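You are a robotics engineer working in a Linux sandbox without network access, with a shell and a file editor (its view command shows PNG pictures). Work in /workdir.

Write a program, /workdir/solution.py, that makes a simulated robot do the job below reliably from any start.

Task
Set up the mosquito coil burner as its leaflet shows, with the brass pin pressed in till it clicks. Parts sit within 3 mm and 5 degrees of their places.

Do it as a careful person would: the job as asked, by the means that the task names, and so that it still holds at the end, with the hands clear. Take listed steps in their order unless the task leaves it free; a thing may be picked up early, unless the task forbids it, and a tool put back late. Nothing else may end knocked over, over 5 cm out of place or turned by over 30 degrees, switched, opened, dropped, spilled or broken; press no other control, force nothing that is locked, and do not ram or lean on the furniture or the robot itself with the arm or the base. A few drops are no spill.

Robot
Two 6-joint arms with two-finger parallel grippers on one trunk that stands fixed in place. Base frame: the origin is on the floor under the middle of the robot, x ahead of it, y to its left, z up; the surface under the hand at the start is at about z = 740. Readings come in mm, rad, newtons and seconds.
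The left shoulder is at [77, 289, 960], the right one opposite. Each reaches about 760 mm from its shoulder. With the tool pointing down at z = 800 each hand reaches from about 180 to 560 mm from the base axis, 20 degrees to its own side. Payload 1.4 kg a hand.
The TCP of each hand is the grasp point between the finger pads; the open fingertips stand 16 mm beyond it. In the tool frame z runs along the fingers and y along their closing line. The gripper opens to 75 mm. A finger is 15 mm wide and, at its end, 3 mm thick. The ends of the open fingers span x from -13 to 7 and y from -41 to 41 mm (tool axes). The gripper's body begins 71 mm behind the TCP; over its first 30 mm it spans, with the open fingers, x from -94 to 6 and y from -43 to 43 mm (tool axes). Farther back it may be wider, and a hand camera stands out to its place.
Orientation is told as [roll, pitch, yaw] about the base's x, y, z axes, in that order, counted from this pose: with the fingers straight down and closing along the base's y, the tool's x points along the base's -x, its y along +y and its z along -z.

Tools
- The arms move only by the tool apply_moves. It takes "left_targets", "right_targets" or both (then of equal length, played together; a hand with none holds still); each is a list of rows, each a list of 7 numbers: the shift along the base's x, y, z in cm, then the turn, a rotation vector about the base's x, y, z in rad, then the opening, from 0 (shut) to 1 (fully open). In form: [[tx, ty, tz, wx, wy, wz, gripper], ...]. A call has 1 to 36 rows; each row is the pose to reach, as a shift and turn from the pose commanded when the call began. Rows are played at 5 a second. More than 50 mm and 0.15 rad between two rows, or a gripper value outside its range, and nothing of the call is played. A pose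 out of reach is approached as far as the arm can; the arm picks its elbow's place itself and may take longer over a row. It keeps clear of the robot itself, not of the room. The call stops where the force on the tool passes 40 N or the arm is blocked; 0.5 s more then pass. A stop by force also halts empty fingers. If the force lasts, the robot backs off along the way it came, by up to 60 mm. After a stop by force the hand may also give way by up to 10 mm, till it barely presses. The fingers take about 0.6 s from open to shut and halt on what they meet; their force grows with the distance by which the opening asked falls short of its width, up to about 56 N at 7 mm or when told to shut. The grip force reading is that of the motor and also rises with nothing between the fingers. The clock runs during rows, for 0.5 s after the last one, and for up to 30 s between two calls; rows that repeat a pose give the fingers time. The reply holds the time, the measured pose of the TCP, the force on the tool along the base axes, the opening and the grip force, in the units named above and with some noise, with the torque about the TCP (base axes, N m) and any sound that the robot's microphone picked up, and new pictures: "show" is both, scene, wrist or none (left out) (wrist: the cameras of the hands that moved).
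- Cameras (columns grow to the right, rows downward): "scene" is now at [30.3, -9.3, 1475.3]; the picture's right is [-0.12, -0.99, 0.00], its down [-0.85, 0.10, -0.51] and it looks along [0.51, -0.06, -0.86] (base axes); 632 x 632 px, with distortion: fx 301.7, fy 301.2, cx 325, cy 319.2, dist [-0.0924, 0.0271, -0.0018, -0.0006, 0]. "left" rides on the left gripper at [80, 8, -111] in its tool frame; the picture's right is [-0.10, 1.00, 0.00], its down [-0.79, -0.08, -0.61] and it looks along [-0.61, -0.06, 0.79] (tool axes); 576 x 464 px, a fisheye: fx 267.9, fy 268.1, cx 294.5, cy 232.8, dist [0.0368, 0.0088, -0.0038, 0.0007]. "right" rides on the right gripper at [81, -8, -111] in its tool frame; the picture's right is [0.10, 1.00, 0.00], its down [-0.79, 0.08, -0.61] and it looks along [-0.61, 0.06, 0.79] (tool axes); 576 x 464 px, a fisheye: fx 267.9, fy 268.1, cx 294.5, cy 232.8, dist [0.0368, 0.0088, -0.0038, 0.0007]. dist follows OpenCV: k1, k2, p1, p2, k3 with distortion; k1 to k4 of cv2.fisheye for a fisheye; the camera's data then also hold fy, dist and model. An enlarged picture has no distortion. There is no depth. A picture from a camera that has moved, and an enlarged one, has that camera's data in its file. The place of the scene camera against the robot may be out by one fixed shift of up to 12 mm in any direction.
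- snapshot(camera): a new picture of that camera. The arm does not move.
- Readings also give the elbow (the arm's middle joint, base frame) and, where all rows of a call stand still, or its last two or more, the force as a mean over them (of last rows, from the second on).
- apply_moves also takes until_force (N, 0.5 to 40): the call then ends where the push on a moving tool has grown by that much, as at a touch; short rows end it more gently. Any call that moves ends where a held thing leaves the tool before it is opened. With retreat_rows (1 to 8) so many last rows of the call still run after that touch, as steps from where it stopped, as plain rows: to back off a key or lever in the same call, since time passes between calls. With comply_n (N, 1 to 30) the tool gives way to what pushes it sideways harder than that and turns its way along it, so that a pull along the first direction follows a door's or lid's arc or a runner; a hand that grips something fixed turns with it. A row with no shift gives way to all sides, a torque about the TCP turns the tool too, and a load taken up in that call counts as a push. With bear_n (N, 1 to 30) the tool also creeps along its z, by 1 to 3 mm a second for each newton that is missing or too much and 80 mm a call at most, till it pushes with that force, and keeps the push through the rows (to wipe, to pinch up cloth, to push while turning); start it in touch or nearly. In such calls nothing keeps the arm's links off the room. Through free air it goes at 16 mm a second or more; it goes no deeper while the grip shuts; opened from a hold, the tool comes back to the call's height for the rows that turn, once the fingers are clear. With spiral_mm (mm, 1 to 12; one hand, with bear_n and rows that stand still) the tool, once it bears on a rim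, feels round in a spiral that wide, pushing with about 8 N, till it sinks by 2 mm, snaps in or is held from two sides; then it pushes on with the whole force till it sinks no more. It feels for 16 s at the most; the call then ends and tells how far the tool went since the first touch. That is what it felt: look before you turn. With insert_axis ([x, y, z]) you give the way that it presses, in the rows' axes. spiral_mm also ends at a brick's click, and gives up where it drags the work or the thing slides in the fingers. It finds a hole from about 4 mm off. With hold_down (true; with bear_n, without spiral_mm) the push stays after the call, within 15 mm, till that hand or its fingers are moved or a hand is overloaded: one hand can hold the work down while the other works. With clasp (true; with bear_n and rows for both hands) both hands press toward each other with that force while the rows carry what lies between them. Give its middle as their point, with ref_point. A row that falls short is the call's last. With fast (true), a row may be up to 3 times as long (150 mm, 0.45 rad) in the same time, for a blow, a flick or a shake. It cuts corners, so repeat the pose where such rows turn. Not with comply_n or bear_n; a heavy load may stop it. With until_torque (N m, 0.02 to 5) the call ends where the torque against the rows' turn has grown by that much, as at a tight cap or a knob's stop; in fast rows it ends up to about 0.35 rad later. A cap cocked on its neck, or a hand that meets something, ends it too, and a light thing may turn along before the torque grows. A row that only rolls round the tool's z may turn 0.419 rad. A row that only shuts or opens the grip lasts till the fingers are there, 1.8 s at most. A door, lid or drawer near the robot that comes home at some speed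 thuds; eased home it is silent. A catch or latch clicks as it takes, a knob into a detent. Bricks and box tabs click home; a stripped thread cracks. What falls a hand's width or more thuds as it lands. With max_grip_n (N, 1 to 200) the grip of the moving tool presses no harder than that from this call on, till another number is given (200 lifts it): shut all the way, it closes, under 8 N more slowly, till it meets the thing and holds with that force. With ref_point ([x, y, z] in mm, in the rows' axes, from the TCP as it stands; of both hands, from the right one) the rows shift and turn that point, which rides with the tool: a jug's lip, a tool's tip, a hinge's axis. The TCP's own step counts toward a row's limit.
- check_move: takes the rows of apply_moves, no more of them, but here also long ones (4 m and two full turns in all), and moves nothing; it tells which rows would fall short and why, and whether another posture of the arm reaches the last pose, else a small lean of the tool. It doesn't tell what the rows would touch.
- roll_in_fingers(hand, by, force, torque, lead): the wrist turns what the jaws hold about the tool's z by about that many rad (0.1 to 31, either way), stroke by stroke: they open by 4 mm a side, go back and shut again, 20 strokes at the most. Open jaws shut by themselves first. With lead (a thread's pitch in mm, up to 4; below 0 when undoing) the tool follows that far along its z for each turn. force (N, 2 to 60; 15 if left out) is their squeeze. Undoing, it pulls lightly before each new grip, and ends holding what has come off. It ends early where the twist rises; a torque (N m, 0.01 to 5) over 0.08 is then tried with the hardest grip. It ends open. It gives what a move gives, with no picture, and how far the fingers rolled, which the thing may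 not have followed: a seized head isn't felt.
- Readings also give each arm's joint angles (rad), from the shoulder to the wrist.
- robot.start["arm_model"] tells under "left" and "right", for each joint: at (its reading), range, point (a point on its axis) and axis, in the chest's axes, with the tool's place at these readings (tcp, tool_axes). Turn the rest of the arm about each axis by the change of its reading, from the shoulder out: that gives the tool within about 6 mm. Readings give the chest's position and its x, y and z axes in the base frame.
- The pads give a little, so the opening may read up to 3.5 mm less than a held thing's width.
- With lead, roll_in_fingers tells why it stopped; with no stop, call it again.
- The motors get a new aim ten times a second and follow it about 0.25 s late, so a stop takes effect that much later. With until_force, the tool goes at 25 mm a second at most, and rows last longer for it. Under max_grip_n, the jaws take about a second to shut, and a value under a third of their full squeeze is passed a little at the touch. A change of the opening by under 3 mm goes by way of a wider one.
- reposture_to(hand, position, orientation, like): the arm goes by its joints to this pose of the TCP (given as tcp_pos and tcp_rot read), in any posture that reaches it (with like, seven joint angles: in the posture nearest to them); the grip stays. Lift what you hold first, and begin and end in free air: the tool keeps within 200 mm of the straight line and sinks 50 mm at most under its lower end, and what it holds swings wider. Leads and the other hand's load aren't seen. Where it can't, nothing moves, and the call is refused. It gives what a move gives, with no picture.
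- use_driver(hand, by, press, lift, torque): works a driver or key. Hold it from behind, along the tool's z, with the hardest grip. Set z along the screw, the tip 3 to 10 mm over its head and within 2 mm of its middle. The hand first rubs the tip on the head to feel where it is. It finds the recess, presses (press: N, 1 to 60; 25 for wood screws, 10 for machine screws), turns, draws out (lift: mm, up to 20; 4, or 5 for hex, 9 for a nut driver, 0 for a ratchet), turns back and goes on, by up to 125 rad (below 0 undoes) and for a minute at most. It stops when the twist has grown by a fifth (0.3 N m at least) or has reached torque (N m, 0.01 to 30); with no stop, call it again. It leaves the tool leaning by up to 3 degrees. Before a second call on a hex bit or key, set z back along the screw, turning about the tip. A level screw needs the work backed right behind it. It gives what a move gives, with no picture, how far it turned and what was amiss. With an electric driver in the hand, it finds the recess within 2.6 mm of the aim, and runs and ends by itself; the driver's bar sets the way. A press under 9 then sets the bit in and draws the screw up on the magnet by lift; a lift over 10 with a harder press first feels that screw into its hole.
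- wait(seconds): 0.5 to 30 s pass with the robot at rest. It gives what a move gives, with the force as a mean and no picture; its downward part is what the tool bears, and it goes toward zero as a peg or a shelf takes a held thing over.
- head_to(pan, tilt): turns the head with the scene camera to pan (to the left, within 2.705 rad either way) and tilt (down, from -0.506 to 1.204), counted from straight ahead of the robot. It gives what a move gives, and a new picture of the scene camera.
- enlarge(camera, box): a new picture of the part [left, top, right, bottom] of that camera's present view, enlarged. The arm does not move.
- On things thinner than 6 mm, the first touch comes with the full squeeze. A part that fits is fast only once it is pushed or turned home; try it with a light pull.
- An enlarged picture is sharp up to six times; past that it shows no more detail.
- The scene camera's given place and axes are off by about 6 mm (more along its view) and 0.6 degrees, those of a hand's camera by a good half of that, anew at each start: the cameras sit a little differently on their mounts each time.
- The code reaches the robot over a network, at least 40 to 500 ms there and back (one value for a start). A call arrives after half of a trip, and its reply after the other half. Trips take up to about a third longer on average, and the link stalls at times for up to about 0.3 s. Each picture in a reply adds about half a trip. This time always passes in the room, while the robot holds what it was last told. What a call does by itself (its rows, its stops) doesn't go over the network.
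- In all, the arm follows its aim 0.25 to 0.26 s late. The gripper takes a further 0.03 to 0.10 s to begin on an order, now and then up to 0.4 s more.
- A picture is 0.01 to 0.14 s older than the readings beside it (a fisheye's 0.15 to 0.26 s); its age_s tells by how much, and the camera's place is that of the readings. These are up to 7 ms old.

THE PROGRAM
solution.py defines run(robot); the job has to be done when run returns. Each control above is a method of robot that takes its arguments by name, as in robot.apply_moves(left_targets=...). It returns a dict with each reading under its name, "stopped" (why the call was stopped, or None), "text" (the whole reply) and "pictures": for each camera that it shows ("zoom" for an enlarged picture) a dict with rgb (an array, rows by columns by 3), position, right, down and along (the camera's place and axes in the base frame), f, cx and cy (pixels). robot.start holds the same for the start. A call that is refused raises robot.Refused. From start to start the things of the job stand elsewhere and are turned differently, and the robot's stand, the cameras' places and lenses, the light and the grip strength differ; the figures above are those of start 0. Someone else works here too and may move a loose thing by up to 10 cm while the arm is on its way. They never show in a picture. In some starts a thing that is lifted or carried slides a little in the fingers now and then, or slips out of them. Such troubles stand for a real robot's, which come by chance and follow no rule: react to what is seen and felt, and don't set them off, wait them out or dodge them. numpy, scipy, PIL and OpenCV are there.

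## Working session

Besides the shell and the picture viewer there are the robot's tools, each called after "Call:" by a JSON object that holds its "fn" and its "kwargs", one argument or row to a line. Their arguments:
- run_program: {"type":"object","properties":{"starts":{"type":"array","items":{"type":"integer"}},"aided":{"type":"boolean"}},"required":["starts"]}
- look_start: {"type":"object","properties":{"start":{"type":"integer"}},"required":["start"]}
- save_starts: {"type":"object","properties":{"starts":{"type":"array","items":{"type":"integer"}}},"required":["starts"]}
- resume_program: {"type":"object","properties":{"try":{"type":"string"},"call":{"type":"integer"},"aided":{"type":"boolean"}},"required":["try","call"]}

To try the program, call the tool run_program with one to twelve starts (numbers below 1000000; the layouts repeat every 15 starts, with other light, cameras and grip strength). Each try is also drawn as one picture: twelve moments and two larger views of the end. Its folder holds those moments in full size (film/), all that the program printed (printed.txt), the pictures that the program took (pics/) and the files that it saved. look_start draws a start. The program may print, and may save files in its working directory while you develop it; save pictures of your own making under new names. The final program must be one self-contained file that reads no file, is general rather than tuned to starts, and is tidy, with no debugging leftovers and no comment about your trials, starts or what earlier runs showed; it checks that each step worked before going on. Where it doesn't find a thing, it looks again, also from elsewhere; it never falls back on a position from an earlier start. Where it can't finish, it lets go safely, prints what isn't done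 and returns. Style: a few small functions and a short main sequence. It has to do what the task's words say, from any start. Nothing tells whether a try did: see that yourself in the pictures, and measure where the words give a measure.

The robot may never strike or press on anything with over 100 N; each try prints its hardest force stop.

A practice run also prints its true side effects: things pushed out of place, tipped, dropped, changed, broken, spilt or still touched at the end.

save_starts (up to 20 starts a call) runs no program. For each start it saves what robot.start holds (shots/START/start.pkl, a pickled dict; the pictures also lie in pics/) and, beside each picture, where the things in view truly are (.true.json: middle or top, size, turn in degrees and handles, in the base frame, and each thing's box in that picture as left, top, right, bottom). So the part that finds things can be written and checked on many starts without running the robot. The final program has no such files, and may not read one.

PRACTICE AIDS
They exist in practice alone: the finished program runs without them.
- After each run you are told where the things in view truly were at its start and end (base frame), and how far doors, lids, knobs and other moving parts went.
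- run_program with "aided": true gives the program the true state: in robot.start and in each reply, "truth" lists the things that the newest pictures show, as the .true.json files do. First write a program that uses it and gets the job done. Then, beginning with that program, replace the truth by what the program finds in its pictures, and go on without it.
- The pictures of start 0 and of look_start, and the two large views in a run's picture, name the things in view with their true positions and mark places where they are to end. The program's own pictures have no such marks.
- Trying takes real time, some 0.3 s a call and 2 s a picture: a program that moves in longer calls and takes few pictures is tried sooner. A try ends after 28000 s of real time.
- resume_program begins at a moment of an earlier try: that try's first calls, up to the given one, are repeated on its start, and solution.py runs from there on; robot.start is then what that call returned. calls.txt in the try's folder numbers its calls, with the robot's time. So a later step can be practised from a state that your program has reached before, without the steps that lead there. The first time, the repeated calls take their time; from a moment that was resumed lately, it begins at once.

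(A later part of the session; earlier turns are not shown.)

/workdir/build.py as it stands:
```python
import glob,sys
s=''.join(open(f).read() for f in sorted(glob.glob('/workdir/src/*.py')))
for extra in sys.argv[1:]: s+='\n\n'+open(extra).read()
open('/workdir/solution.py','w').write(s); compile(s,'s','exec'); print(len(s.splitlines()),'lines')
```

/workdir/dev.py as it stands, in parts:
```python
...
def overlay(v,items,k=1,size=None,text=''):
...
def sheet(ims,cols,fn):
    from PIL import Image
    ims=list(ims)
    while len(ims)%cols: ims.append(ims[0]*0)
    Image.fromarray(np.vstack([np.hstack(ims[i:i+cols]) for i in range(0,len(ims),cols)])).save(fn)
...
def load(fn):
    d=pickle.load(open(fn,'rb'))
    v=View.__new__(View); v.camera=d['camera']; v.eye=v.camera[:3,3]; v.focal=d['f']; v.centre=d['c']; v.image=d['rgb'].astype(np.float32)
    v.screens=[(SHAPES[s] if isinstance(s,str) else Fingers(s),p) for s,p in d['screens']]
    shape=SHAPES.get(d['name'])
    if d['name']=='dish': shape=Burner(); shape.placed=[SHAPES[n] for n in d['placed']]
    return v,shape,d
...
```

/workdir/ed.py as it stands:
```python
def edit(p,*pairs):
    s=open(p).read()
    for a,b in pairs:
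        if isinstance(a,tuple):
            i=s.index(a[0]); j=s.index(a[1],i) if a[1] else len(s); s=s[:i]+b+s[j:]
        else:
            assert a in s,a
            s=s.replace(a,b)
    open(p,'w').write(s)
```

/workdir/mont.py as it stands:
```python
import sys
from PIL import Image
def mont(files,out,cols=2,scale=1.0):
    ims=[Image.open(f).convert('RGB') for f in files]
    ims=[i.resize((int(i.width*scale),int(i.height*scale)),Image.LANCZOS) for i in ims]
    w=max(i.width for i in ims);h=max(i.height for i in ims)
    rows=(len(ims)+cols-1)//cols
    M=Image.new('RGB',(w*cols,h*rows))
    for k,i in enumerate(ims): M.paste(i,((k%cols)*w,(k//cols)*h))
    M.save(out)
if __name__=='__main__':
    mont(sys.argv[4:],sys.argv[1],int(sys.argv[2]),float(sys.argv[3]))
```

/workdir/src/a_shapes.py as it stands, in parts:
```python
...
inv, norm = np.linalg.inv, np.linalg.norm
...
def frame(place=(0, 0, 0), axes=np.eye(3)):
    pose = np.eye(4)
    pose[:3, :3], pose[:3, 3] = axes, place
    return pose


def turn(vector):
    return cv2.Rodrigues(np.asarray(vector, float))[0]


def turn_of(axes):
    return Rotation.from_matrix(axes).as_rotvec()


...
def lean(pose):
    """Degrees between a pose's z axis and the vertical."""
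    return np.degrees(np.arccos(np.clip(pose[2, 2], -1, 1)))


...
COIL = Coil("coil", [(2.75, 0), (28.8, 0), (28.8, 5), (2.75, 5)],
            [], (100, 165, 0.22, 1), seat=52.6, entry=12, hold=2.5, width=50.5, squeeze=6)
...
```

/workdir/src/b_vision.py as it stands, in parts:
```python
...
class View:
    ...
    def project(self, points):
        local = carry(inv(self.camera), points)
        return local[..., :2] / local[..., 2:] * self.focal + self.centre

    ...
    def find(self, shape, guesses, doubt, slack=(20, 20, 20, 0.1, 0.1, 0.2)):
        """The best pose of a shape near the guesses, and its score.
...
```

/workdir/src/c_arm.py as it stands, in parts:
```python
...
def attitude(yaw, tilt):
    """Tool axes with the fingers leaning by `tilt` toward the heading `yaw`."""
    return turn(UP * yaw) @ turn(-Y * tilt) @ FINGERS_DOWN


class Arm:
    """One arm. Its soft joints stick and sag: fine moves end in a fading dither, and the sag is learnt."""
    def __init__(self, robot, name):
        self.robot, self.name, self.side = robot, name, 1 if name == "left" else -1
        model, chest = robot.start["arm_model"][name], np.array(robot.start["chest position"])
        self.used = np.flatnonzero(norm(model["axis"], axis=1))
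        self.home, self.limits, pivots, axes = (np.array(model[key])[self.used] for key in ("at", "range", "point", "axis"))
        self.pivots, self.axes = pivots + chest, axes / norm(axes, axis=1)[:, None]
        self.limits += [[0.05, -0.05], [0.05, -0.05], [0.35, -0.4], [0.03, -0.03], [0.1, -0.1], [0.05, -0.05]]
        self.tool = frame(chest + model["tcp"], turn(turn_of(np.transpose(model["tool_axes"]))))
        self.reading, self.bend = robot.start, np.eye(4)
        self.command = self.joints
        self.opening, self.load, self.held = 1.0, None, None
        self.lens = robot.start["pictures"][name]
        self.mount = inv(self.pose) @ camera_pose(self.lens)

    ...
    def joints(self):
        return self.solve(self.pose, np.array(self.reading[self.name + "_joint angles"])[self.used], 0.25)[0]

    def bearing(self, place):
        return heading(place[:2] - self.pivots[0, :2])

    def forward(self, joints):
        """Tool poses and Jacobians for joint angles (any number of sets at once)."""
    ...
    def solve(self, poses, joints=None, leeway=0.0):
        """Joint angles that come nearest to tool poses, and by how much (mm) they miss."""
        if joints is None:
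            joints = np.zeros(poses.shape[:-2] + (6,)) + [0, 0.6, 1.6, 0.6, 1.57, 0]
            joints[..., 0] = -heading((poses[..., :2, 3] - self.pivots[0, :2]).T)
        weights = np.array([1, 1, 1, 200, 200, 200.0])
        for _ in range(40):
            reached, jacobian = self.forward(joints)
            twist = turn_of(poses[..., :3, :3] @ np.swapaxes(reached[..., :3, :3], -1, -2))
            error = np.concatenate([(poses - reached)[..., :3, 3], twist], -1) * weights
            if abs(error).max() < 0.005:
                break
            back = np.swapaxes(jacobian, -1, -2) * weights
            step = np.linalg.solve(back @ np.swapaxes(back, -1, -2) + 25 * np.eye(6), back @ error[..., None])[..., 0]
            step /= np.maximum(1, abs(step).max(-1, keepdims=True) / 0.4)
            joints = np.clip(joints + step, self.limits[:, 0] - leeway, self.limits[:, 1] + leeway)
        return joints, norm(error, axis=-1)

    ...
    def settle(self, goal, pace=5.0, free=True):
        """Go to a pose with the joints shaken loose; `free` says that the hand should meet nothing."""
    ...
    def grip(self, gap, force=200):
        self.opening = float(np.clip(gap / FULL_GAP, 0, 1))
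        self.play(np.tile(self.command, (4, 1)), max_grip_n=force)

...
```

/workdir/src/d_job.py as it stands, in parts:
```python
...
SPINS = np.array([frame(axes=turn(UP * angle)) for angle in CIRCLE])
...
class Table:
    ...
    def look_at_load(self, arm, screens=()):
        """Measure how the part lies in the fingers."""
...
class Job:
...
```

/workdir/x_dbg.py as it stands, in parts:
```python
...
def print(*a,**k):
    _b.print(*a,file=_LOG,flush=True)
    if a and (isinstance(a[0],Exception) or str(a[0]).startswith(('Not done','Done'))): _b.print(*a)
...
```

```bash
cd /workdir && sed -n 1,62p runs/028_start22/log.txt | grep -v '#.* \(pin\|coil\|cover\)' | sed 's/  */ /g' | cut -c1-150; ls runs/028_start22/film; python3 - <<'EOF'
from dev import *
st=pickle.load(open('shots/7/start.pkl','rb'))
class R: start=st
A=Arm(R,'left'); print(A.limits, A.pivots, A.home)
EOF
```

```text
clear []
 #1 fingers 0.96 at [279.8 575.6 963.4] lean 178.7 moved [4.1 1.3 0.6] 0.1s
 glide [200. 480. 960.] miss [0.3 0.6 0.3] F [-0.5 0.9 0.7] gap 75.0 t 3.0
 #2 fingers 0.96 at [ 261. -64.1 1007.1] lean 178.8 moved [-2.9 1.2 0.7] 0.1s
 glide [ 200. -480. 960.] miss [-1.3 -0.7 -0.2] F [ 0.2 -0.3 0. ] gap 75.0 t 8.3
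FIT ash pan after call 4
survey []
 #3 dish 0.85 at [440.6 71.9 743.6] lean 0.2 moved [-5.4 9.9 -1.9] 0.3s
 #4 ash pan 0.82 at [645.9 34.2 738.8] lean 0.2 moved [11.9 6.2 -9.6] 0.2s
 plan left fits True at [645. 34. 740.] lean 0 tilt 45 q [ 0.36 1.24 0.91 0.27 1.25 -0.33]
pick ['left', 'ash pan']
 glide [640. 39.3 837.6] miss [-1.6 1.2 1.9] F [-0.5 0.6 -0.5] gap 58.0 t 21.6
 glide [640. 39.3 825.6] miss [1.4 0.6 6.7] F [0.9 0.2 0. ] gap 58.0 t 23.0
 #11 ash pan 0.80 at [652.1 39.2 731.3] lean 3.7 moved [ 7.2 5. -8.7] 3.5s
 settle [659.7 40.8 795.6] miss [-2.4 0.8 -5.4] F [ 1.3 -0.7 -1.2] gap 58.0 t 31.3
 #12 ash pan 0.78 at [668. 35.4 734.9] lean 0.9 moved [ 3.5 -0.2 -5.1] 0.2s
 settle [665.6 40.2 772.6] miss [-6.8 2.1 -1.9] F [ 0.7 -0.4 -0.2] gap 58.0 t 36.3
 #13 ash pan 0.78 at [676.3 31.2 745.9] lean 0.9 moved [ 5.9 -3.8 5.9] 0.1s
 !! call 20 apply_moves heard None stopped stopped in row 25 (left hand): the arm was blocked (hand on something outside); the commanded pose is now t
the left arm was stopped: stopped in row 25 (left hand): the arm was blocked (hand on something outside); the commanded pose is now the measured one
clear []
 glide [672.7 28.3 930.7] miss [-74.1 27.5 -60.7] F [-2.7 1. -2.1] gap 58.0 t 54.5
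 glide [200. 480. 960.] miss [ 2.3 -0.2 7.1] F [0. 0.4 0.1] gap 58.0 t 61.0
FIT ash pan after call 23
survey []
 #14 dish 0.85 at [440.6 71.9 739.9] lean 0.2 moved [-5.4 9.9 -1.9] 0.3s
 #15 ash pan 0.83 at [644.5 27.8 739.5] lean 0.3 moved [ 6.5 7.8 -8.9] 0.3s
 plan left fits True at [644. 28. 740.] lean 0 tilt 45 q [ 0.37 1.29 0.8 0.38 1.25 -0.33]
pick ['left', 'ash pan']
 glide [639.4 33. 825.6] miss [-0. 1.9 8.7] F [-1.9 1.3 0.6] gap 58.0 t 74.6
 #22 ash pan 0.80 at [664.4 29.5 739.8] lean 0.2 moved [20.3 1.7 -0.2] 2.8s
 settle [659.9 33.9 795.6] miss [-14.5 5.5 -20.9] F [ 2.3 -0.6 0.6] gap 58.0 t 83.7
 #23 ash pan 0.76 at [666.2 28.2 734.5] lean 0.8 moved [ 1.5 -0.5 -5.5] 0.3s
 settle [663.6 32.9 772.6] miss [-13.7 4.5 -10.6] F [-2.3 0.2 -0.2] gap 58.0 t 88.8
 #24 ash pan 0.81 at [680. 27.1 741.7] lean 0.4 moved [11.6 -0.6 1.7] 0.2s
 !! call 38 apply_moves heard None stopped stopped in row 34 (left hand): the arm was blocked; the commanded pose is now the measured one
the left arm was stopped: stopped in row 34 (left hand): the arm was blocked; the commanded pose is now the measured one
clear []
 glide [676. 25. 832.6] miss [-26.2 9.3 -59.4] F [ 1.6 -0.2 0.8] gap 57.4 t 108.0
 !! call 41 apply_moves heard None stopped stopped in row 1 (left hand): the held thing left the tool; the commanded pose is now the measured one
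the left arm was stopped: stopped in row 1 (left hand): the held thing left the tool; the commanded pose is now the measured one
clear []
 glide [641.9 42. 993.5] miss [-132.8 48.6 -217.6] F [ 4.4 -1.8 2.9] gap 57.6 t 112.8
 glide [200. 480. 993.5] miss [-21.9 7.6 -4.6] F [-0.2 0. 0.4] gap 57.8 t 119.0
 glide [200. 480. 960.] miss [-0.7 2.9 2.4] F [-0.9 0.4 0.5] gap 57.8 t 120.6
FIT ash pan after call 45
survey []
 #25 dish 0.84 at [377.9 100.9 740.1] lean 0.1 moved [ 7.9 4.9 -1.8] 0.3s
 #26 ash pan 0.82 at [484.2 162.1 739.6] lean 0.2 moved [ 0.2 8.1 -8.7] 0.2s
00_0s.png
01_45s.png
02_89s.png
03_151s.png
04_229s.png
05_305s.png
06_429s.png
07_532s.png
08_612s.png
09_704s.png
10_768s.png
11_822s.png
[[-2.53  2.97]
 [-1.49  2.01]
 [ 0.38  2.65]
 [-1.51  1.51]
 [ 0.13  3.01]
 [-2.01  2.01]] [[  60.1  300.1  919.2]
 [  80.   298.7  960.1]
 [ 121.7  295.8 1220.8]
 [ 372.5  278.2 1200.9]
 [ 410.4  275.6 1126.1]
 [ 370.3  278.7 1091.7]] [0.07 0.16 1.73 1.27 1.58 0.06]
```

View /workdir/runs/028_start22/film.png

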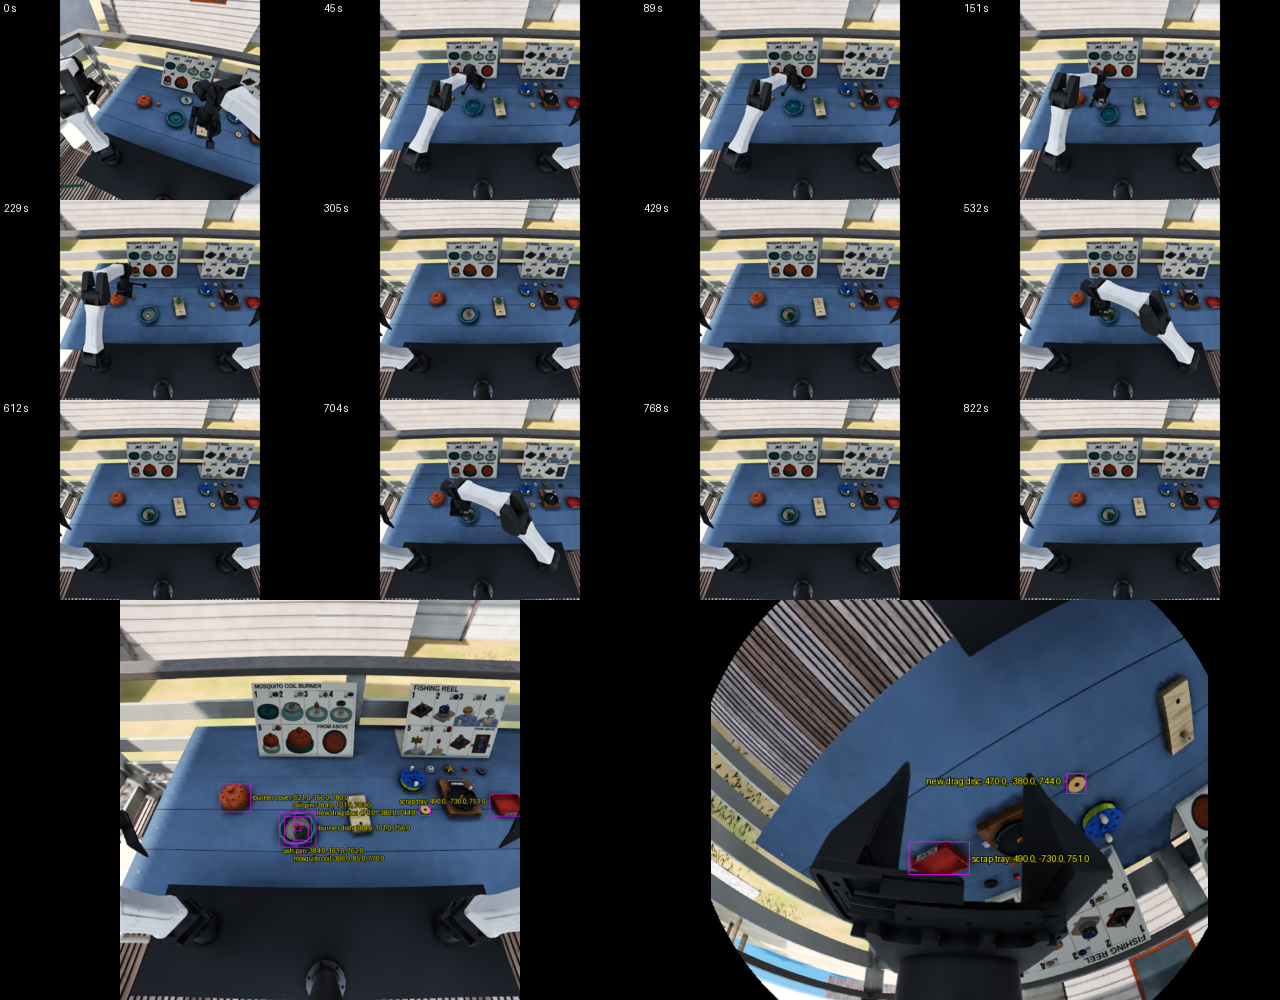

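```bash
cd /workdir && awk '/FIT coil/{c++} c>=1&&c<=2' runs/028_start22/log.txt | sed 's/  */ /g' | cut -c1-150 | head -90; cat > t15.py <<'EOF'
from dev import *
st=pickle.load(open('shots/7/start.pkl','rb'))
class R: start=st
A=Arm(R,'left')
for p,t in (((548,312,988),20),((637,241,999),25),((660,34,795),45),((680,34,795),45),((800,34,795),45)):
    g=frame(p,attitude(A.bearing(np.array(p)),np.radians(t)))
    q,m=A.solve(g); f=A.forward(q)[0]; print(p,q,m.round(1),(f-g)[:3,3],np.degrees(turn_of(f[:3,:3]@g[:3,:3].T)))
EOF
python3 t15.py
```

```text
FIT coil after call 128
survey []
 #72 dish 0.84 at [377.3 100.5 740.6] lean 0.2 moved [-18.7 -11.5 -0.7] 0.3s
 #73 coil 0.92 at [ 484.5 -119.4 773. ] lean 0.5 moved [-13.5 0.6 18.2] 0.5s
 #74 cover 0.79 at [519.3 359. 730.3] lean 1.3 moved [-0.7 7. 13.1] 0.1s
 plan right fits True at [ 485. -119. 773.] lean 0 tilt 20 q [0.41 0.75 1.59 0.46 1.64 0.2 ]
pick ['right', 'coil']
 glide [ 480.8 -118.2 849.9] miss [-2.6 -0.4 0.2] F [-0.3 -1. 0.3] gap 75.0 t 314.3
 #75 coil 0.92 at [ 490.5 -113.8 778.5] lean 1.5 moved [6. 5.6 5.5] 3.4s
 settle [ 481.4 -114.4 819.9] miss [-1.8 -0.1 -2.9] F [-0.1 -0.2 -0.6] gap 75.0 t 322.8
 #76 coil 0.87 at [ 484.9 -115.3 773.1] lean 0.2 moved [-0.2 0.2 0.1] 0.2s
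 settle [ 481. -114.8 796.9] miss [-1.9 -0.8 -0.5] F [-0.3 0.2 0.1] gap 75.0 t 327.9
 #77 coil 0.88 at [ 484.9 -116.1 773.1] lean 0.1 moved [ 0.2 -0.1 0.1] 0.2s
 settle [ 481. -115.3 784.9] miss [0.9 0.4 0.3] F [-1. 0.1 0.3] gap 75.0 t 332.9
 #78 coil 0.88 at [ 485. -116.2 772.9] lean 0.1 moved [ 0.2 0.2 -0.1] 0.2s
 grip (0, 6) force 6.4 F [-0.5 0.3 -0.2] gap 52.6 t 336.7
lift ['right']
 settle [ 482.1 -114.6 803.4] miss [-1.8 -0.8 -1.5] F [-0.3 0.3 -0.4] gap 52.6 t 342.3
 #79 coil 0.87 at [ 483.2 -114.8 789.7] lean 0.4 moved [-0.1 2.2 0.2] 0.2s
insert ['right', 'coil']
 glide [ 480.3 -115.4 837.9] miss [-0.6 0.3 -4.3] F [-0.4 0.6 -0.9] gap 52.6 t 344.4
 glide [375.4 98.2 851.8] miss [1.6 0.1 2.7] F [ 0.3 0.8 -0.4] gap 52.0 t 348.2
 #80 coil 0.84 at [378.3 99.6 842.2] lean 0.3 moved [-0.7 -0.9 -0.2] 0.1s
 #81 dish 0.88 at [377.3 107. 741.5] lean 0.8 moved [-0.1 6.5 1.5] 2.1s
 OFF [ 1.34 -5.96 48.17] lean 0.6 held [ 1.66 -0.06 9.85] bend [ 0.7 2.4 -0.3] [ 8. -2. 4.]
 settle [375.3 102.2 841.9] miss [1.6 1.1 0.7] F [0.9 0.3 0.1] gap 52.0 t 355.2
 #82 coil 0.86 at [377.8 104.2 830.8] lean 0.4 moved [-0.4 -0.5 0.5] 0.1s
 #83 dish 0.81 at [377. 103. 740.4] lean 0.2 moved [ 0.5 -0.5 0.4] 0.2s
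 OFF [ 0.58 0.91 37.82] lean 0.6 held [ 2.08 -0.09 9.19] bend [ 0.7 2.2 -0.3] [ 7. -2. 5.]
 settle [376.6 102.9 822.4] miss [-0.8 -0.5 0.5] F [ 0.2 1.1 -0.3] gap 52.0 t 360.5
 #84 coil 0.86 at [376.8 103.5 810.9] lean 0.1 moved [ 0.2 0.3 -0.2] 0.1s
 #85 dish 0.80 at [377.5 104.3 740. ] lean 0.3 moved [ 0. 0.6 -0. ] 0.2s
 OFF [-0.3 -0.62 18.27] lean 0.4 held [ 1.85 -0.06 9.5 ] bend [ 0.6 2.5 -0.2] [ 8. -2. 4.]
 settle [375.4 102.6 810.7] miss [3.2 3. 3.3] F [ 0.6 -0.8 0.7] gap 51.2 t 368.3
 #86 coil 0.31 at [380.3 102.5 799.4] lean 3.3 moved [ 0.5 -4.3 -2.6] 0.1s
 #87 coil 0.85 at [379.6 106.3 802.6] lean 22.0 moved [-0.2 -0.6 0.6] 1.5s
 #88 dish 0.80 at [376.1 104.2 739.9] lean 0.2 moved [-0.3 0.5 -0.1] 0.2s
 OFF [ 3.31 2.15 10.13] lean 22.0 held [ 1.32 -0.05 9.24] bend [ 0.8 2.4 -0.3] [ 8. -2. 4.]
 settle [374. 99.5 820.8] miss [ 0. -0.1 -0.4] F [-0.3 -0.1 -0.2] gap 51.2 t 376.4
 #89 coil 0.29 at [377.3 102.6 810.4] lean 0.4 moved [ 0.6 -1.3 0.2] 0.1s
 #90 coil 0.83 at [387.2 126.3 801.3] lean 16.1 moved [10.4 22.4 -8.9] 1.4s
 #91 dish 0.81 at [377.8 106.2 740. ] lean 0.9 moved [1. 2.2 0. ] 0.2s
 OFF [ 8.6 20.49 8.6 ] lean 15.7 held [-10.57 4.39 32.9 ] bend [ 1.4 2.2 -0.9] [ 8. -4. 5.]
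 settle [362.7 76.1 821.7] miss [-0.2 -0.3 -1.4] F [ 0.3 0.5 -0.5] gap 51.2 t 384.6
 #92 coil 0.83 at [373.5 109.7 809.1] lean 0.5 moved [-6.7 5.1 0. ] 0.1s
 #93 dish 0.81 at [381.6 106.1 741.1] lean 0.7 moved [1.3 1.1 1.1] 0.2s
 OFF [-8.68 4.24 15.27] lean 0.4 held [-10.55 12.79 32.65] bend [ 1.7 2.3 -1.5] [ 9. -5. 5.]
 settle [371.9 70.8 821.8] miss [-0.3 0.1 -0. ] F [ 1.3 -0.1 -0.7] gap 51.2 t 389.5
 #94 coil 0.74 at [376.8 81.4 810.6] lean 0.3 moved [ -5.8 -23.3 0. ] 0.1s
 #95 dish 0.81 at [383.8 104.6 739.7] lean 0.0 moved [ 0.8 -0.1 -0.3] 0.2s
 OFF [ -6.96 -23.17 18.3 ] lean 0.2 held [ 1.16 2.63 14.27] bend [ 1.7 2.3 -1.5] [ 8. -5. 5.]
 settle [378.6 94.1 821.7] miss [-0.1 -0.9 -0. ] F [0.6 0.4 0.2] gap 51.2 t 395.1
 #96 coil 0.63 at [396.7 117.2 805.9] lean 1.6 moved [13.1 13.4 -4.7] 0.1s
 #97 dish 0.82 at [381.8 105.9 740.6] lean 0.1 moved [-1.9 1.2 0.6] 0.2s
 OFF [14.89 11.38 12.69] lean 1.7 held [-4.81 0.91 32.65] bend [ 1.7 2.4 -1.5] [ 9. -5. 5.]
 settle [363.3 81.3 813.6] miss [ 0. -0.8 0.3] F [-0.5 0.2 0.1] gap 51.2 t 406.0
 #98 coil 0.63 at [382.6 101.6 799.5] lean 0.4 moved [ 0.8 -3.2 0.6] 0.1s
 #99 dish 0.79 at [382.1 105. 739.7] lean 0.2 moved [ 0.3 -0.7 -0.3] 0.2s
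 OFF [ 0.39 -3.35 7.14] lean 0.6 held [-4.3 -1.73 30.59] bend [ 1.8 2.3 -1.6] [ 9. -5. 5.]
 settle [363.3 83.8 806.1] miss [1.5 1.5 2.8] F [ 0.4 -0.1 0.5] gap 51.2 t 412.0
release ['right']
 grip (70.5,) force 0.1 F [1. 0.2 0.4] gap 70.2 t 414.0
 settle [364.8 85.2 838.8] miss [-0.1 -0.2 -0.4] F [-0.6 0.6 0.6] gap 70.2 t 419.7
check ['right', 'coil']
 #100 dish 0.79 at [382.8 104.4 740.4] lean 0.1 moved [ 0.3 -0.5 0.4] 0.2s
 #101 coil 0.25 at [374.6 106.6 787.1] lean 3.3 moved [-8. 2.1 -5.5] 0.2s
 CHECK [-7.89 2.22 -5.49] 3.3 0.25
the coil is not on its seat
clear []
 glide [364.6 85. 874. ] miss [ 1.2 0.5 -0.5] F [ 0. 0.4 -0.6] gap 70.2 t 422.3
 glide [ 200. -480. 960.] miss [1. 0.7 2.7] F [ 0.7 -0.7 0.3] gap 70.2 t 429.5
FIT coil after call 182
survey []
 #102 dish 0.85 at [377.3 100.5 739.9] lean 0.2 moved [-18.7 -11.5 -0.8] 0.3s
 #103 coil 0.59 at [357.3 84.1 772.3] lean 1.2 moved [-10.7 -3.9 17.5] 0.4s
 #104 coil 0.58 at [355.3 83.3 776.1] lean 3.2 moved [-28.7 -23.2 -18.5] 0.5s
 #105 cover 0.82 at [519. 358.8 730.8] lean 1.3 moved [-1. 6.8 13.5] 0.1s
 #106 coil 0.75 at [356.4 81.6 779.9] lean 17.0 moved [-11.6 -6.4 25.1] 47.7s
 plan right fits True at [356. 82. 780.] lean 17 tilt 20 q [ 0.99 0.95 1.16 0.85 1.61 -0.52]
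pick ['right', 'coil']
 glide [352.5 81.4 880.8] miss [0.2 0.8 4.3] F [0. 1.4 0.9] gap 75.0 t 473.5
 glide [352.5 81.4 856.8] miss [0.9 0.5 2.4] F [-0.9 0.2 -0.3] gap 75.0 t 474.9
 #107 coil 0.47 at [374.8 95.9 745.2] lean 19.5 moved [ 18.4 14.3 -34.7] 3.4s
 #108 coil 0.37 at [364.7 73.5 790.4] lean 14.8 moved [ 8.2 -8.1 10.5] 0.7s
the coil is not where it was
clear []
 glide [353.4 81.9 883.1] miss [ 0.5 0.4 -1.2] F [-0.4 0.2 0.2] gap 75.0 t 481.0
 glide [ 200. -480. 960.] miss [1.6 1.1 2.6] F [-0.5 0.7 0. ] gap 75.0 t 488.4
(548, 312, 988) [-0.02  0.8   0.66  1.33  1.57  0.  ] 0.0 [-0. -0. -0.] [ 0. -0.  0.]
(637, 241, 999) [0.1  1.4  0.38 1.51 1.57 0.  ] 250.5 [-125.98   12.9  -218.19] [ 3.41 33.32  0.  ]
(660, 34, 795) [0.42 1.24 0.76 0.35 1.57 0.  ] 0.0 [-0.  0. -0.] [-0. -0.  0.]
(680, 34, 795) [0.41 1.47 0.38 0.58 1.57 0.  ] 35.0 [-14.87   6.38 -27.44] [1.64 3.81 0.  ]
(800, 34, 795) [0.35 1.88 0.38 1.51 1.57 0.  ] 580.2 [-439.2   157.93 -195.66] [27.51 76.51  0.  ]
```

```bash
cd /workdir/runs/028_start22 && python3 ../../mont.py ../../tmp/a.png 3 0.9 v078.jpg v084.jpg v087.jpg v090.jpg v096.jpg v107.jpg
```

```text
(no output)
```

View /workdir/tmp/a.png

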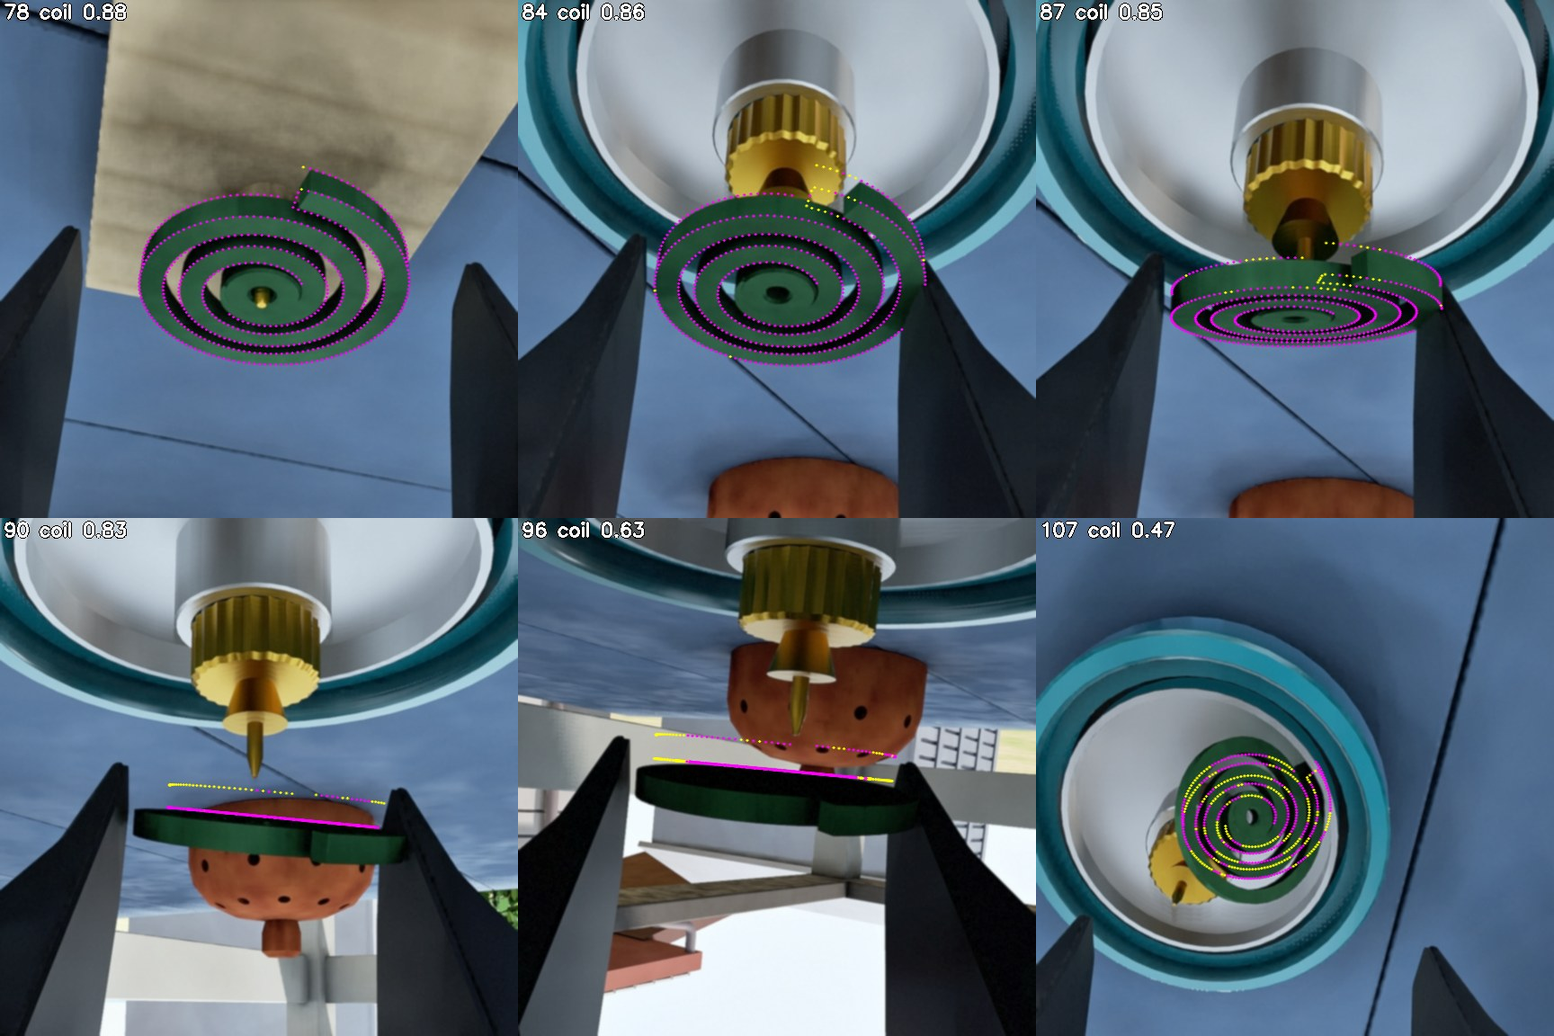

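```bash
cd /workdir && cat > t16.py <<'EOF'
from dev import *
import time
v,shape,d=load('runs/028_start22/v107.pkl'); ims=[]
g=d['guess']
for flip in (0,1):
    t=time.time()
    gs=g@frame(COIL.middle)@frame(axes=turn(X*np.pi*flip))@SPINS[::4]@frame(-COIL.middle)
    p,sc=v.find(COIL,gs,(40,30,.15)); print(flip,sc,p[:3,3],lean(p),time.time()-t)
    u=v.project(p[:3,3]).astype(int); ims.append(overlay(v,[(COIL,p)],2)[(u[1]-160)*2:(u[1]+160)*2,(u[0]-160)*2:(u[0]+160)*2].copy())
sheet(ims,2,'tmp/a.png')
EOF
python3 t16.py; cp runs/028_start22/state128.pkl tmp/resume.pkl; cat > tmp/x_t.py <<'EOF'
def _ins(self,arm,part):
    for f in (10,15,22,30,40,200):
        arm.grip(0,f); arm.settle(arm.pose); self.table.look_at_load(arm); _b.print(f,arm.gap,arm.reading[arm.name+'_grasp_force'],arm.reading.get('heard'),arm.held[:3,3])
    raise SystemError
Job.insert=_ins
EOF
python3 build.py x_dbg.py tmp/x_t.py
```

```text
0 0.4513407569759401 [370.25  89.15 763.58] 12.254955892173363 9.590091466903687
1 0.47103214878741384 [363.2   76.22 793.25] 170.16904881467389 9.491900205612183
995 lines
```

Call:
{"fn": "resume_program", "kwargs": {
  "try": "028_start22",
  "call": 128
}}

```text
start 22: the program ran to its end; ended at 383 s after 36 calls; force stops 0; side effects: burner coil is still touched; picture: runs/029_start22/film.png
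truly, at the start (base frame, mm): burner dish middle [447.0, 72.0, 756.0], turned 59.0 degrees; ash pan middle [652.0, 34.0, 750.0], turned -28.0 degrees; mosquito coil middle [489.0, -120.0, 778.0], turned -86.0 degrees; burner cover middle [521.0, 356.0, 780.0], turned 94.0 degrees; coil pin middle [530.0, 237.0, 761.0], turned -179.0 degrees; coil rest middle [454.0, -122.0, 761.0], turned -86.0 degrees
truly, at the end (base frame, mm): burner dish middle [384.0, 101.0, 756.0], turned 80.0 degrees; ash pan middle [384.0, 101.0, 762.0], turned -44.0 degrees; mosquito coil middle [490.0, -118.0, 796.0], turned -87.0 degrees; burner cover middle [521.0, 356.0, 780.0], turned 94.0 degrees; coil pin middle [384.0, 101.0, 783.0], turned 55.0 degrees; coil rest middle [454.0, -121.0, 761.0], turned -85.0 degrees; new drag disc middle [470.0, -380.0, 744.0], turned -90.0 degrees; reel spool middle [610.0, -355.0, 765.0], turned -90.0 degrees; pressure plate middle [680.0, -455.0, 746.0], turned -90.0 degrees; burner leaflet middle [848.0, 89.0, 873.0], turned -91.0 degrees
10 52.8 6.8 None [ 1.04 -0.02 13.04]
15 52.4 14.4 None [ 0.92 -0.01 13.22]
22 52.2 20.7 None [ 1.06 -0.01 13.02]
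30 52.0 27.5 None [ 0.93  0.02 13.23]
40 51.8 31.4 None [ 0.96 -0.01 13.38]
200 51.6 54.2 None [ 0.94 -0.01 13.42]
Traceback (most recent call last):
  File "solution.py", line 970, in _fit2
    return _fit(self,part)
  File "solution.py", line 882, in fit
    self.insert(arm, part)
    ~~~~~~~~~~~^^^^^^^^^^^
  File "solution.py", line 994, in _ins
    raise SystemError
SystemError
```

View /workdir/tmp/a.png

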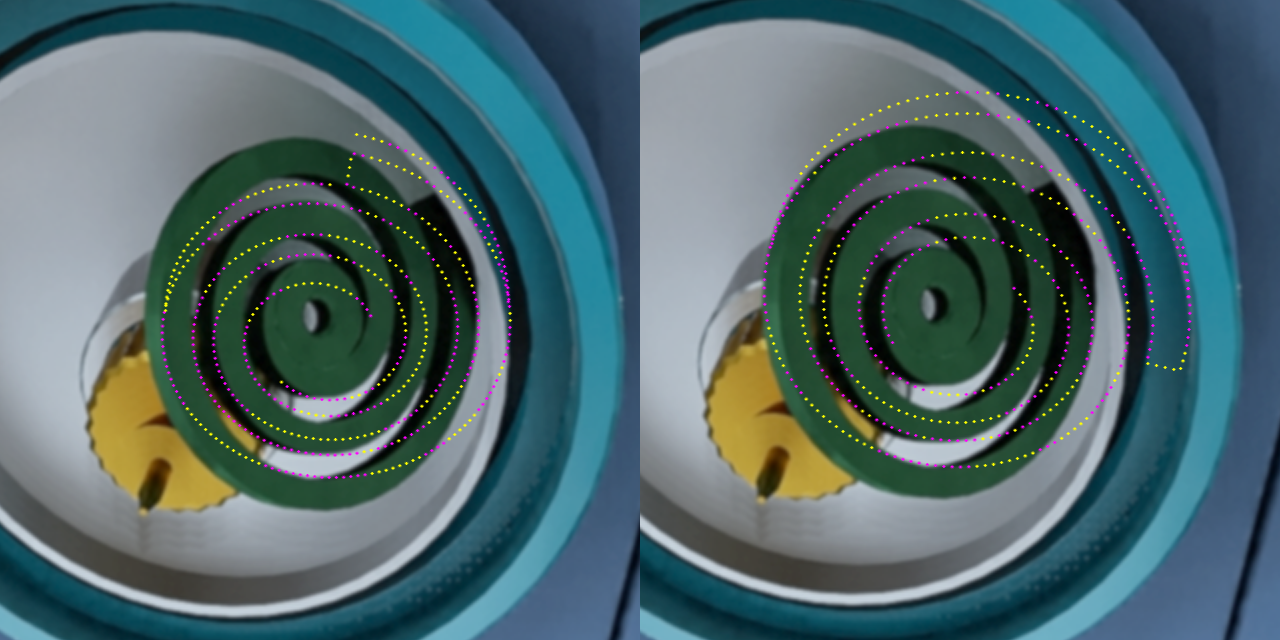

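```bash
cd /workdir && grep -B7 -A16 'left the tool' runs/028_start19/log.txt | grep -v '^the' | sed 's/  */ /g' | cut -c1-150; grep -h 'CHECK' runs/028*/log.txt | tr '\n' ';'
```

```text
 #12 ash pan 0.69 at [493.5 179.8 740.2] lean 0.4 moved [1.7 1.7 0.2] 0.2s
 settle [490.5 179.8 775.3] miss [-1.3 0.5 -1.3] F [-0.4 -0.3 0.6] gap 58.0 t 27.4
 #13 ash pan 0.71 at [491.9 179.4 740.2] lean 0.1 moved [-0.2 0. 0.2] 0.2s
 settle [490. 179.5 763.3] miss [-1.1 -1.4 -0.6] F [-0.4 -0.2 -0.6] gap 58.0 t 31.9
 #14 ash pan 0.73 at [491.7 178.3 739.9] lean 0.1 moved [-0. -0.8 -0.1] 0.2s
 grip (0, 25) force 21.1 F [0.5 0.2 0.6] gap 30.8 t 35.1
lift ['left']
 !! call 21 apply_moves heard None stopped stopped in row 15 (left hand): the held thing left the tool; the commanded pose is now the measured one
clear []
 grip (16.0,) force 0.1 F [-0.3 0.5 0.7] gap 16.0 t 41.0
 glide [491.7 177.6 839.7] miss [-0.2 0.4 -4.3] F [ 1.6 0.1 -0.1] gap 16.0 t 42.6
 glide [200. 480. 960.] miss [ 0.5 -0.5 0.1] F [-0.3 -1. 1.2] gap 16.0 t 47.5
FIT ash pan after call 25
survey []
 #15 dish 0.87 at [342.2 14.4 740. ] lean 0.4 moved [-5.8 10.4 7.7] 0.3s
 #16 ash pan 0.85 at [485. 176.2 737.5] lean 0.5 moved [ 1. 8.2 -1.3] 0.2s
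 #17 pin 0.92 at [ 482.6 -216.3 730.7] lean 1.6 moved [-1.4 1.7 3.4] 0.1s
 #18 pin 0.68 at [ 489.1 -218.9 746.7] lean 48.8 moved [22. -0.9 11.3] 0.2s
 #19 pin 0.67 at [ 465.3 -209.7 751.2] lean 95.4 moved [2.8 8.3 2.5] 0.2s
 #20 pin 0.68 at [ 468.5 -212. 760.2] lean 125.8 moved [2.7 6. 0. ] 0.2s
 #21 coil 0.94 at [ 589.8 -128. 772. ] lean 0.7 moved [-24.2 4. 25.7] 0.5s
 #22 cover 0.85 at [649.5 184.7 728.7] lean 1.2 moved [-0.5 -3.3 19.9] 0.2s
 plan left fits True at [484. 176. 740.] lean 0 tilt 10 q [0.28 0.83 1.51 0.55 1.55 0. ]
pick ['left', 'ash pan']
--
 settle [489.5 176.5 763.3] miss [ 0. -0.1 1.5] F [-1. 0.4 -0.2] gap 57.4 t 81.1
 #28 ash pan 0.73 at [491.2 176.5 740.2] lean 0.1 moved [0. 0.5 0.2] 0.2s
 grip (0, 25) force 21.2 F [-1. -0.9 -0.8] gap 30.2 t 84.4
lift ['left']
 settle [490.6 176.2 783.2] miss [-1.4 -0.1 -2.3] F [-0.6 0.2 -0.9] gap 30.2 t 89.7
 #29 ash pan 0.72 at [489.9 176.2 755.4] lean 0.2 moved [ 0.1 -0.4 -0.2] 0.1s
insert ['left', 'ash pan']
 !! call 48 apply_moves heard None stopped stopped in row 7 (left hand): the held thing left the tool; the commanded pose is now the measured one
clear []
 grip (16.0,) force 0.1 F [-0.7 -0.4 -0.6] gap 16.0 t 95.3
 glide [200. 480. 960.] miss [0.9 2.6 0.5] F [ 0.8 0.6 -0.4] gap 16.0 t 100.3
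FIT ash pan after call 51
survey []
 #30 dish 0.87 at [342.2 14.4 740. ] lean 0.4 moved [-5.8 10.4 7.7] 0.3s
 #31 ash pan 0.85 at [481.8 176.2 737.5] lean 0.5 moved [ 1.8 8.2 -1.3] 0.3s
 #32 pin 0.92 at [ 482.6 -216.3 730.7] lean 1.6 moved [-1.4 1.7 3.5] 0.1s
 #33 pin 0.69 at [ 490. -219.5 745.3] lean 48.9 moved [22.8 -1.5 9.9] 0.2s
 #34 pin 0.67 at [ 465.3 -209.7 751.2] lean 95.3 moved [2.8 8.3 2.4] 0.2s
 #35 pin 0.69 at [ 468.6 -212.1 760. ] lean 125.7 moved [ 2.8 5.9 -0.2] 0.2s
 #36 coil 0.94 at [ 589.7 -128. 772. ] lean 0.7 moved [-24.3 4. 25.8] 0.4s
 #37 cover 0.84 at [649.7 184.8 728.4] lean 1.2 moved [-0.3 -3.2 19.7] 0.2s
 plan left fits True at [480. 176. 740.] lean 0 tilt 10 q [0.29 0.82 1.53 0.53 1.54 0. ]
pick ['left', 'ash pan']
 glide [478.7 176.1 828.3] miss [-0.3 2.2 1.8] F [-1.5 0.9 0.9] gap 58.3 t 109.6
  CHECK [ 0.62 -0.09  0.24] 0.2 0.75;  CHECK [ 0.13  0.2  -1.3 ] 0.6 0.76;  CHECK [0.88 0.07 0.06] 0.5 0.87;  CHECK [ 0.53 -0.34 -1.75] 0.3 0.56;  CHECK [-0.17 -0.6   0.37] 0.3 0.74;  CHECK [-0.26 -0.38 -0.61] 1.7 0.74;  CHECK [-0.49 -0.83  0.6 ] 0.2 0.85;  CHECK [ 0.14 -0.83 -0.65] 0.7 0.54;  CHECK [0.28 0.44 0.11] 0.2 0.78;  CHECK [ 0.22  0.29 -1.08] 0.8 0.79;  CHECK [-0.23 -0.07  0.81] 0.3 0.88;  CHECK [ 1.9   1.09 -1.06] 1.4 0.69;  CHECK [ 0.61 -0.09  0.13] 0.1 0.78;  CHECK [ 0.45 -0.26 -1.31] 0.6 0.78;  CHECK [-7.89  2.22 -5.49] 3.3 0.25;  CHECK [ 0.35 -0.26  0.16] 0.1 0.76;  CHECK [-0.19  0.15 -0.58] 0.6 0.87;  CHECK [-0.59  0.42  0.3 ] 0.2 0.88;  CHECK [ 1.14 -1.88 -1.6 ] 0.9 0.54;  CHECK [-0.06 -0.31  0.27] 0.2 0.75;  CHECK [-0.03  0.2  -0.33] 0.6 0.89;  CHECK [-1.   -0.7   0.49] 0.3 0.87;  CHECK [ 1.26 -0.9  -2.13] 1.0 0.68;
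```

```bash
cd /workdir && python3 - <<'EOF'
from ed import edit
edit('src/c_arm.py',
 ("[0.35, -0.4]","[0.55, -0.4]"),
 (("        weights = np.array([1, 1, 1, 200","        return joints, norm(error"),'''        weights, (low, high) = np.array([1, 1, 1, 60, 60, 60.0]), (self.limits + [-leeway, leeway]).T
        for _ in range(50):
            reached, jacobian = self.forward(joints)
            twist = turn_of(poses[..., :3, :3] @ np.swapaxes(reached[..., :3, :3], -1, -2))
            error = np.concatenate([(poses - reached)[..., :3, 3], twist], -1) * weights
            back = np.swapaxes(jacobian, -1, -2) * weights
            urge = back @ error[..., None]
            free = np.where(urge > 0, (joints < high)[..., None], (joints > low)[..., None])
            damping = (5 + 120 * norm(error, axis=-1))[..., None, None] * np.eye(6)
            step = np.linalg.solve(free * back @ np.swapaxes(free * back, -1, -2) + damping, free * urge)[..., 0]
            joints = np.clip(joints + step, low, high)
            if abs(step).max() < 2e-5:
                break
'''),
 ("[self.used], 0.25)[0]","[self.used], 0.6)[0]"))
EOF
cat >> t15.py <<'EOF'
rng=np.random.default_rng(0)
q=rng.uniform([-.8,0,.7,-1,.6,-1.8],[1.4,1.3,2.5,1.4,2.5,1.8],(3000,6)); P=A.forward(q)[0]
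ok=(P[:,2,3]>745)&(P[:,2,3]<1000)&(P[:,2,2]<-.3)&(P[:,0,3]>250); P=P[ok]; q=q[ok]
import time;t=time.time(); s,m=A.solve(P); print(len(P),time.time()-t,np.percentile(m,[50,90,99,100]),(m>1).sum(),(abs(s-q).max(1)>.02).sum())
print(q[m>1][:5],s[m>1][:5])
EOF
python3 t15.py
```

```text
(548, 312, 988) [-0.02  0.8   0.66  1.33  1.57  0.  ] 0.0 [-0. -0. -0.] [ 0. -0.  0.]
(637, 241, 999) [0.1  0.88 0.58 1.   1.57 0.  ] 14.6 [-3.01  0.31 -1.73] [ -1.38 -13.49   0.  ]
(660, 34, 795) [0.42 1.24 0.76 0.35 1.57 0.  ] 0.0 [-0.  0. -0.] [-0. -0.  0.]
(680, 34, 795) [0.41 1.34 0.58 0.39 1.57 0.  ] 2.4 [-0.61  0.26 -0.04] [-0.85 -1.99  0.  ]
(800, 34, 795) [ 0.35  1.54  0.58 -0.35  1.57  0.  ] 50.4 [-33.61  12.09   4.94] [-11.37 -31.63   0.01]
836 0.06894063949584961 [0. 0. 0. 0.] 0 0
[] []
```

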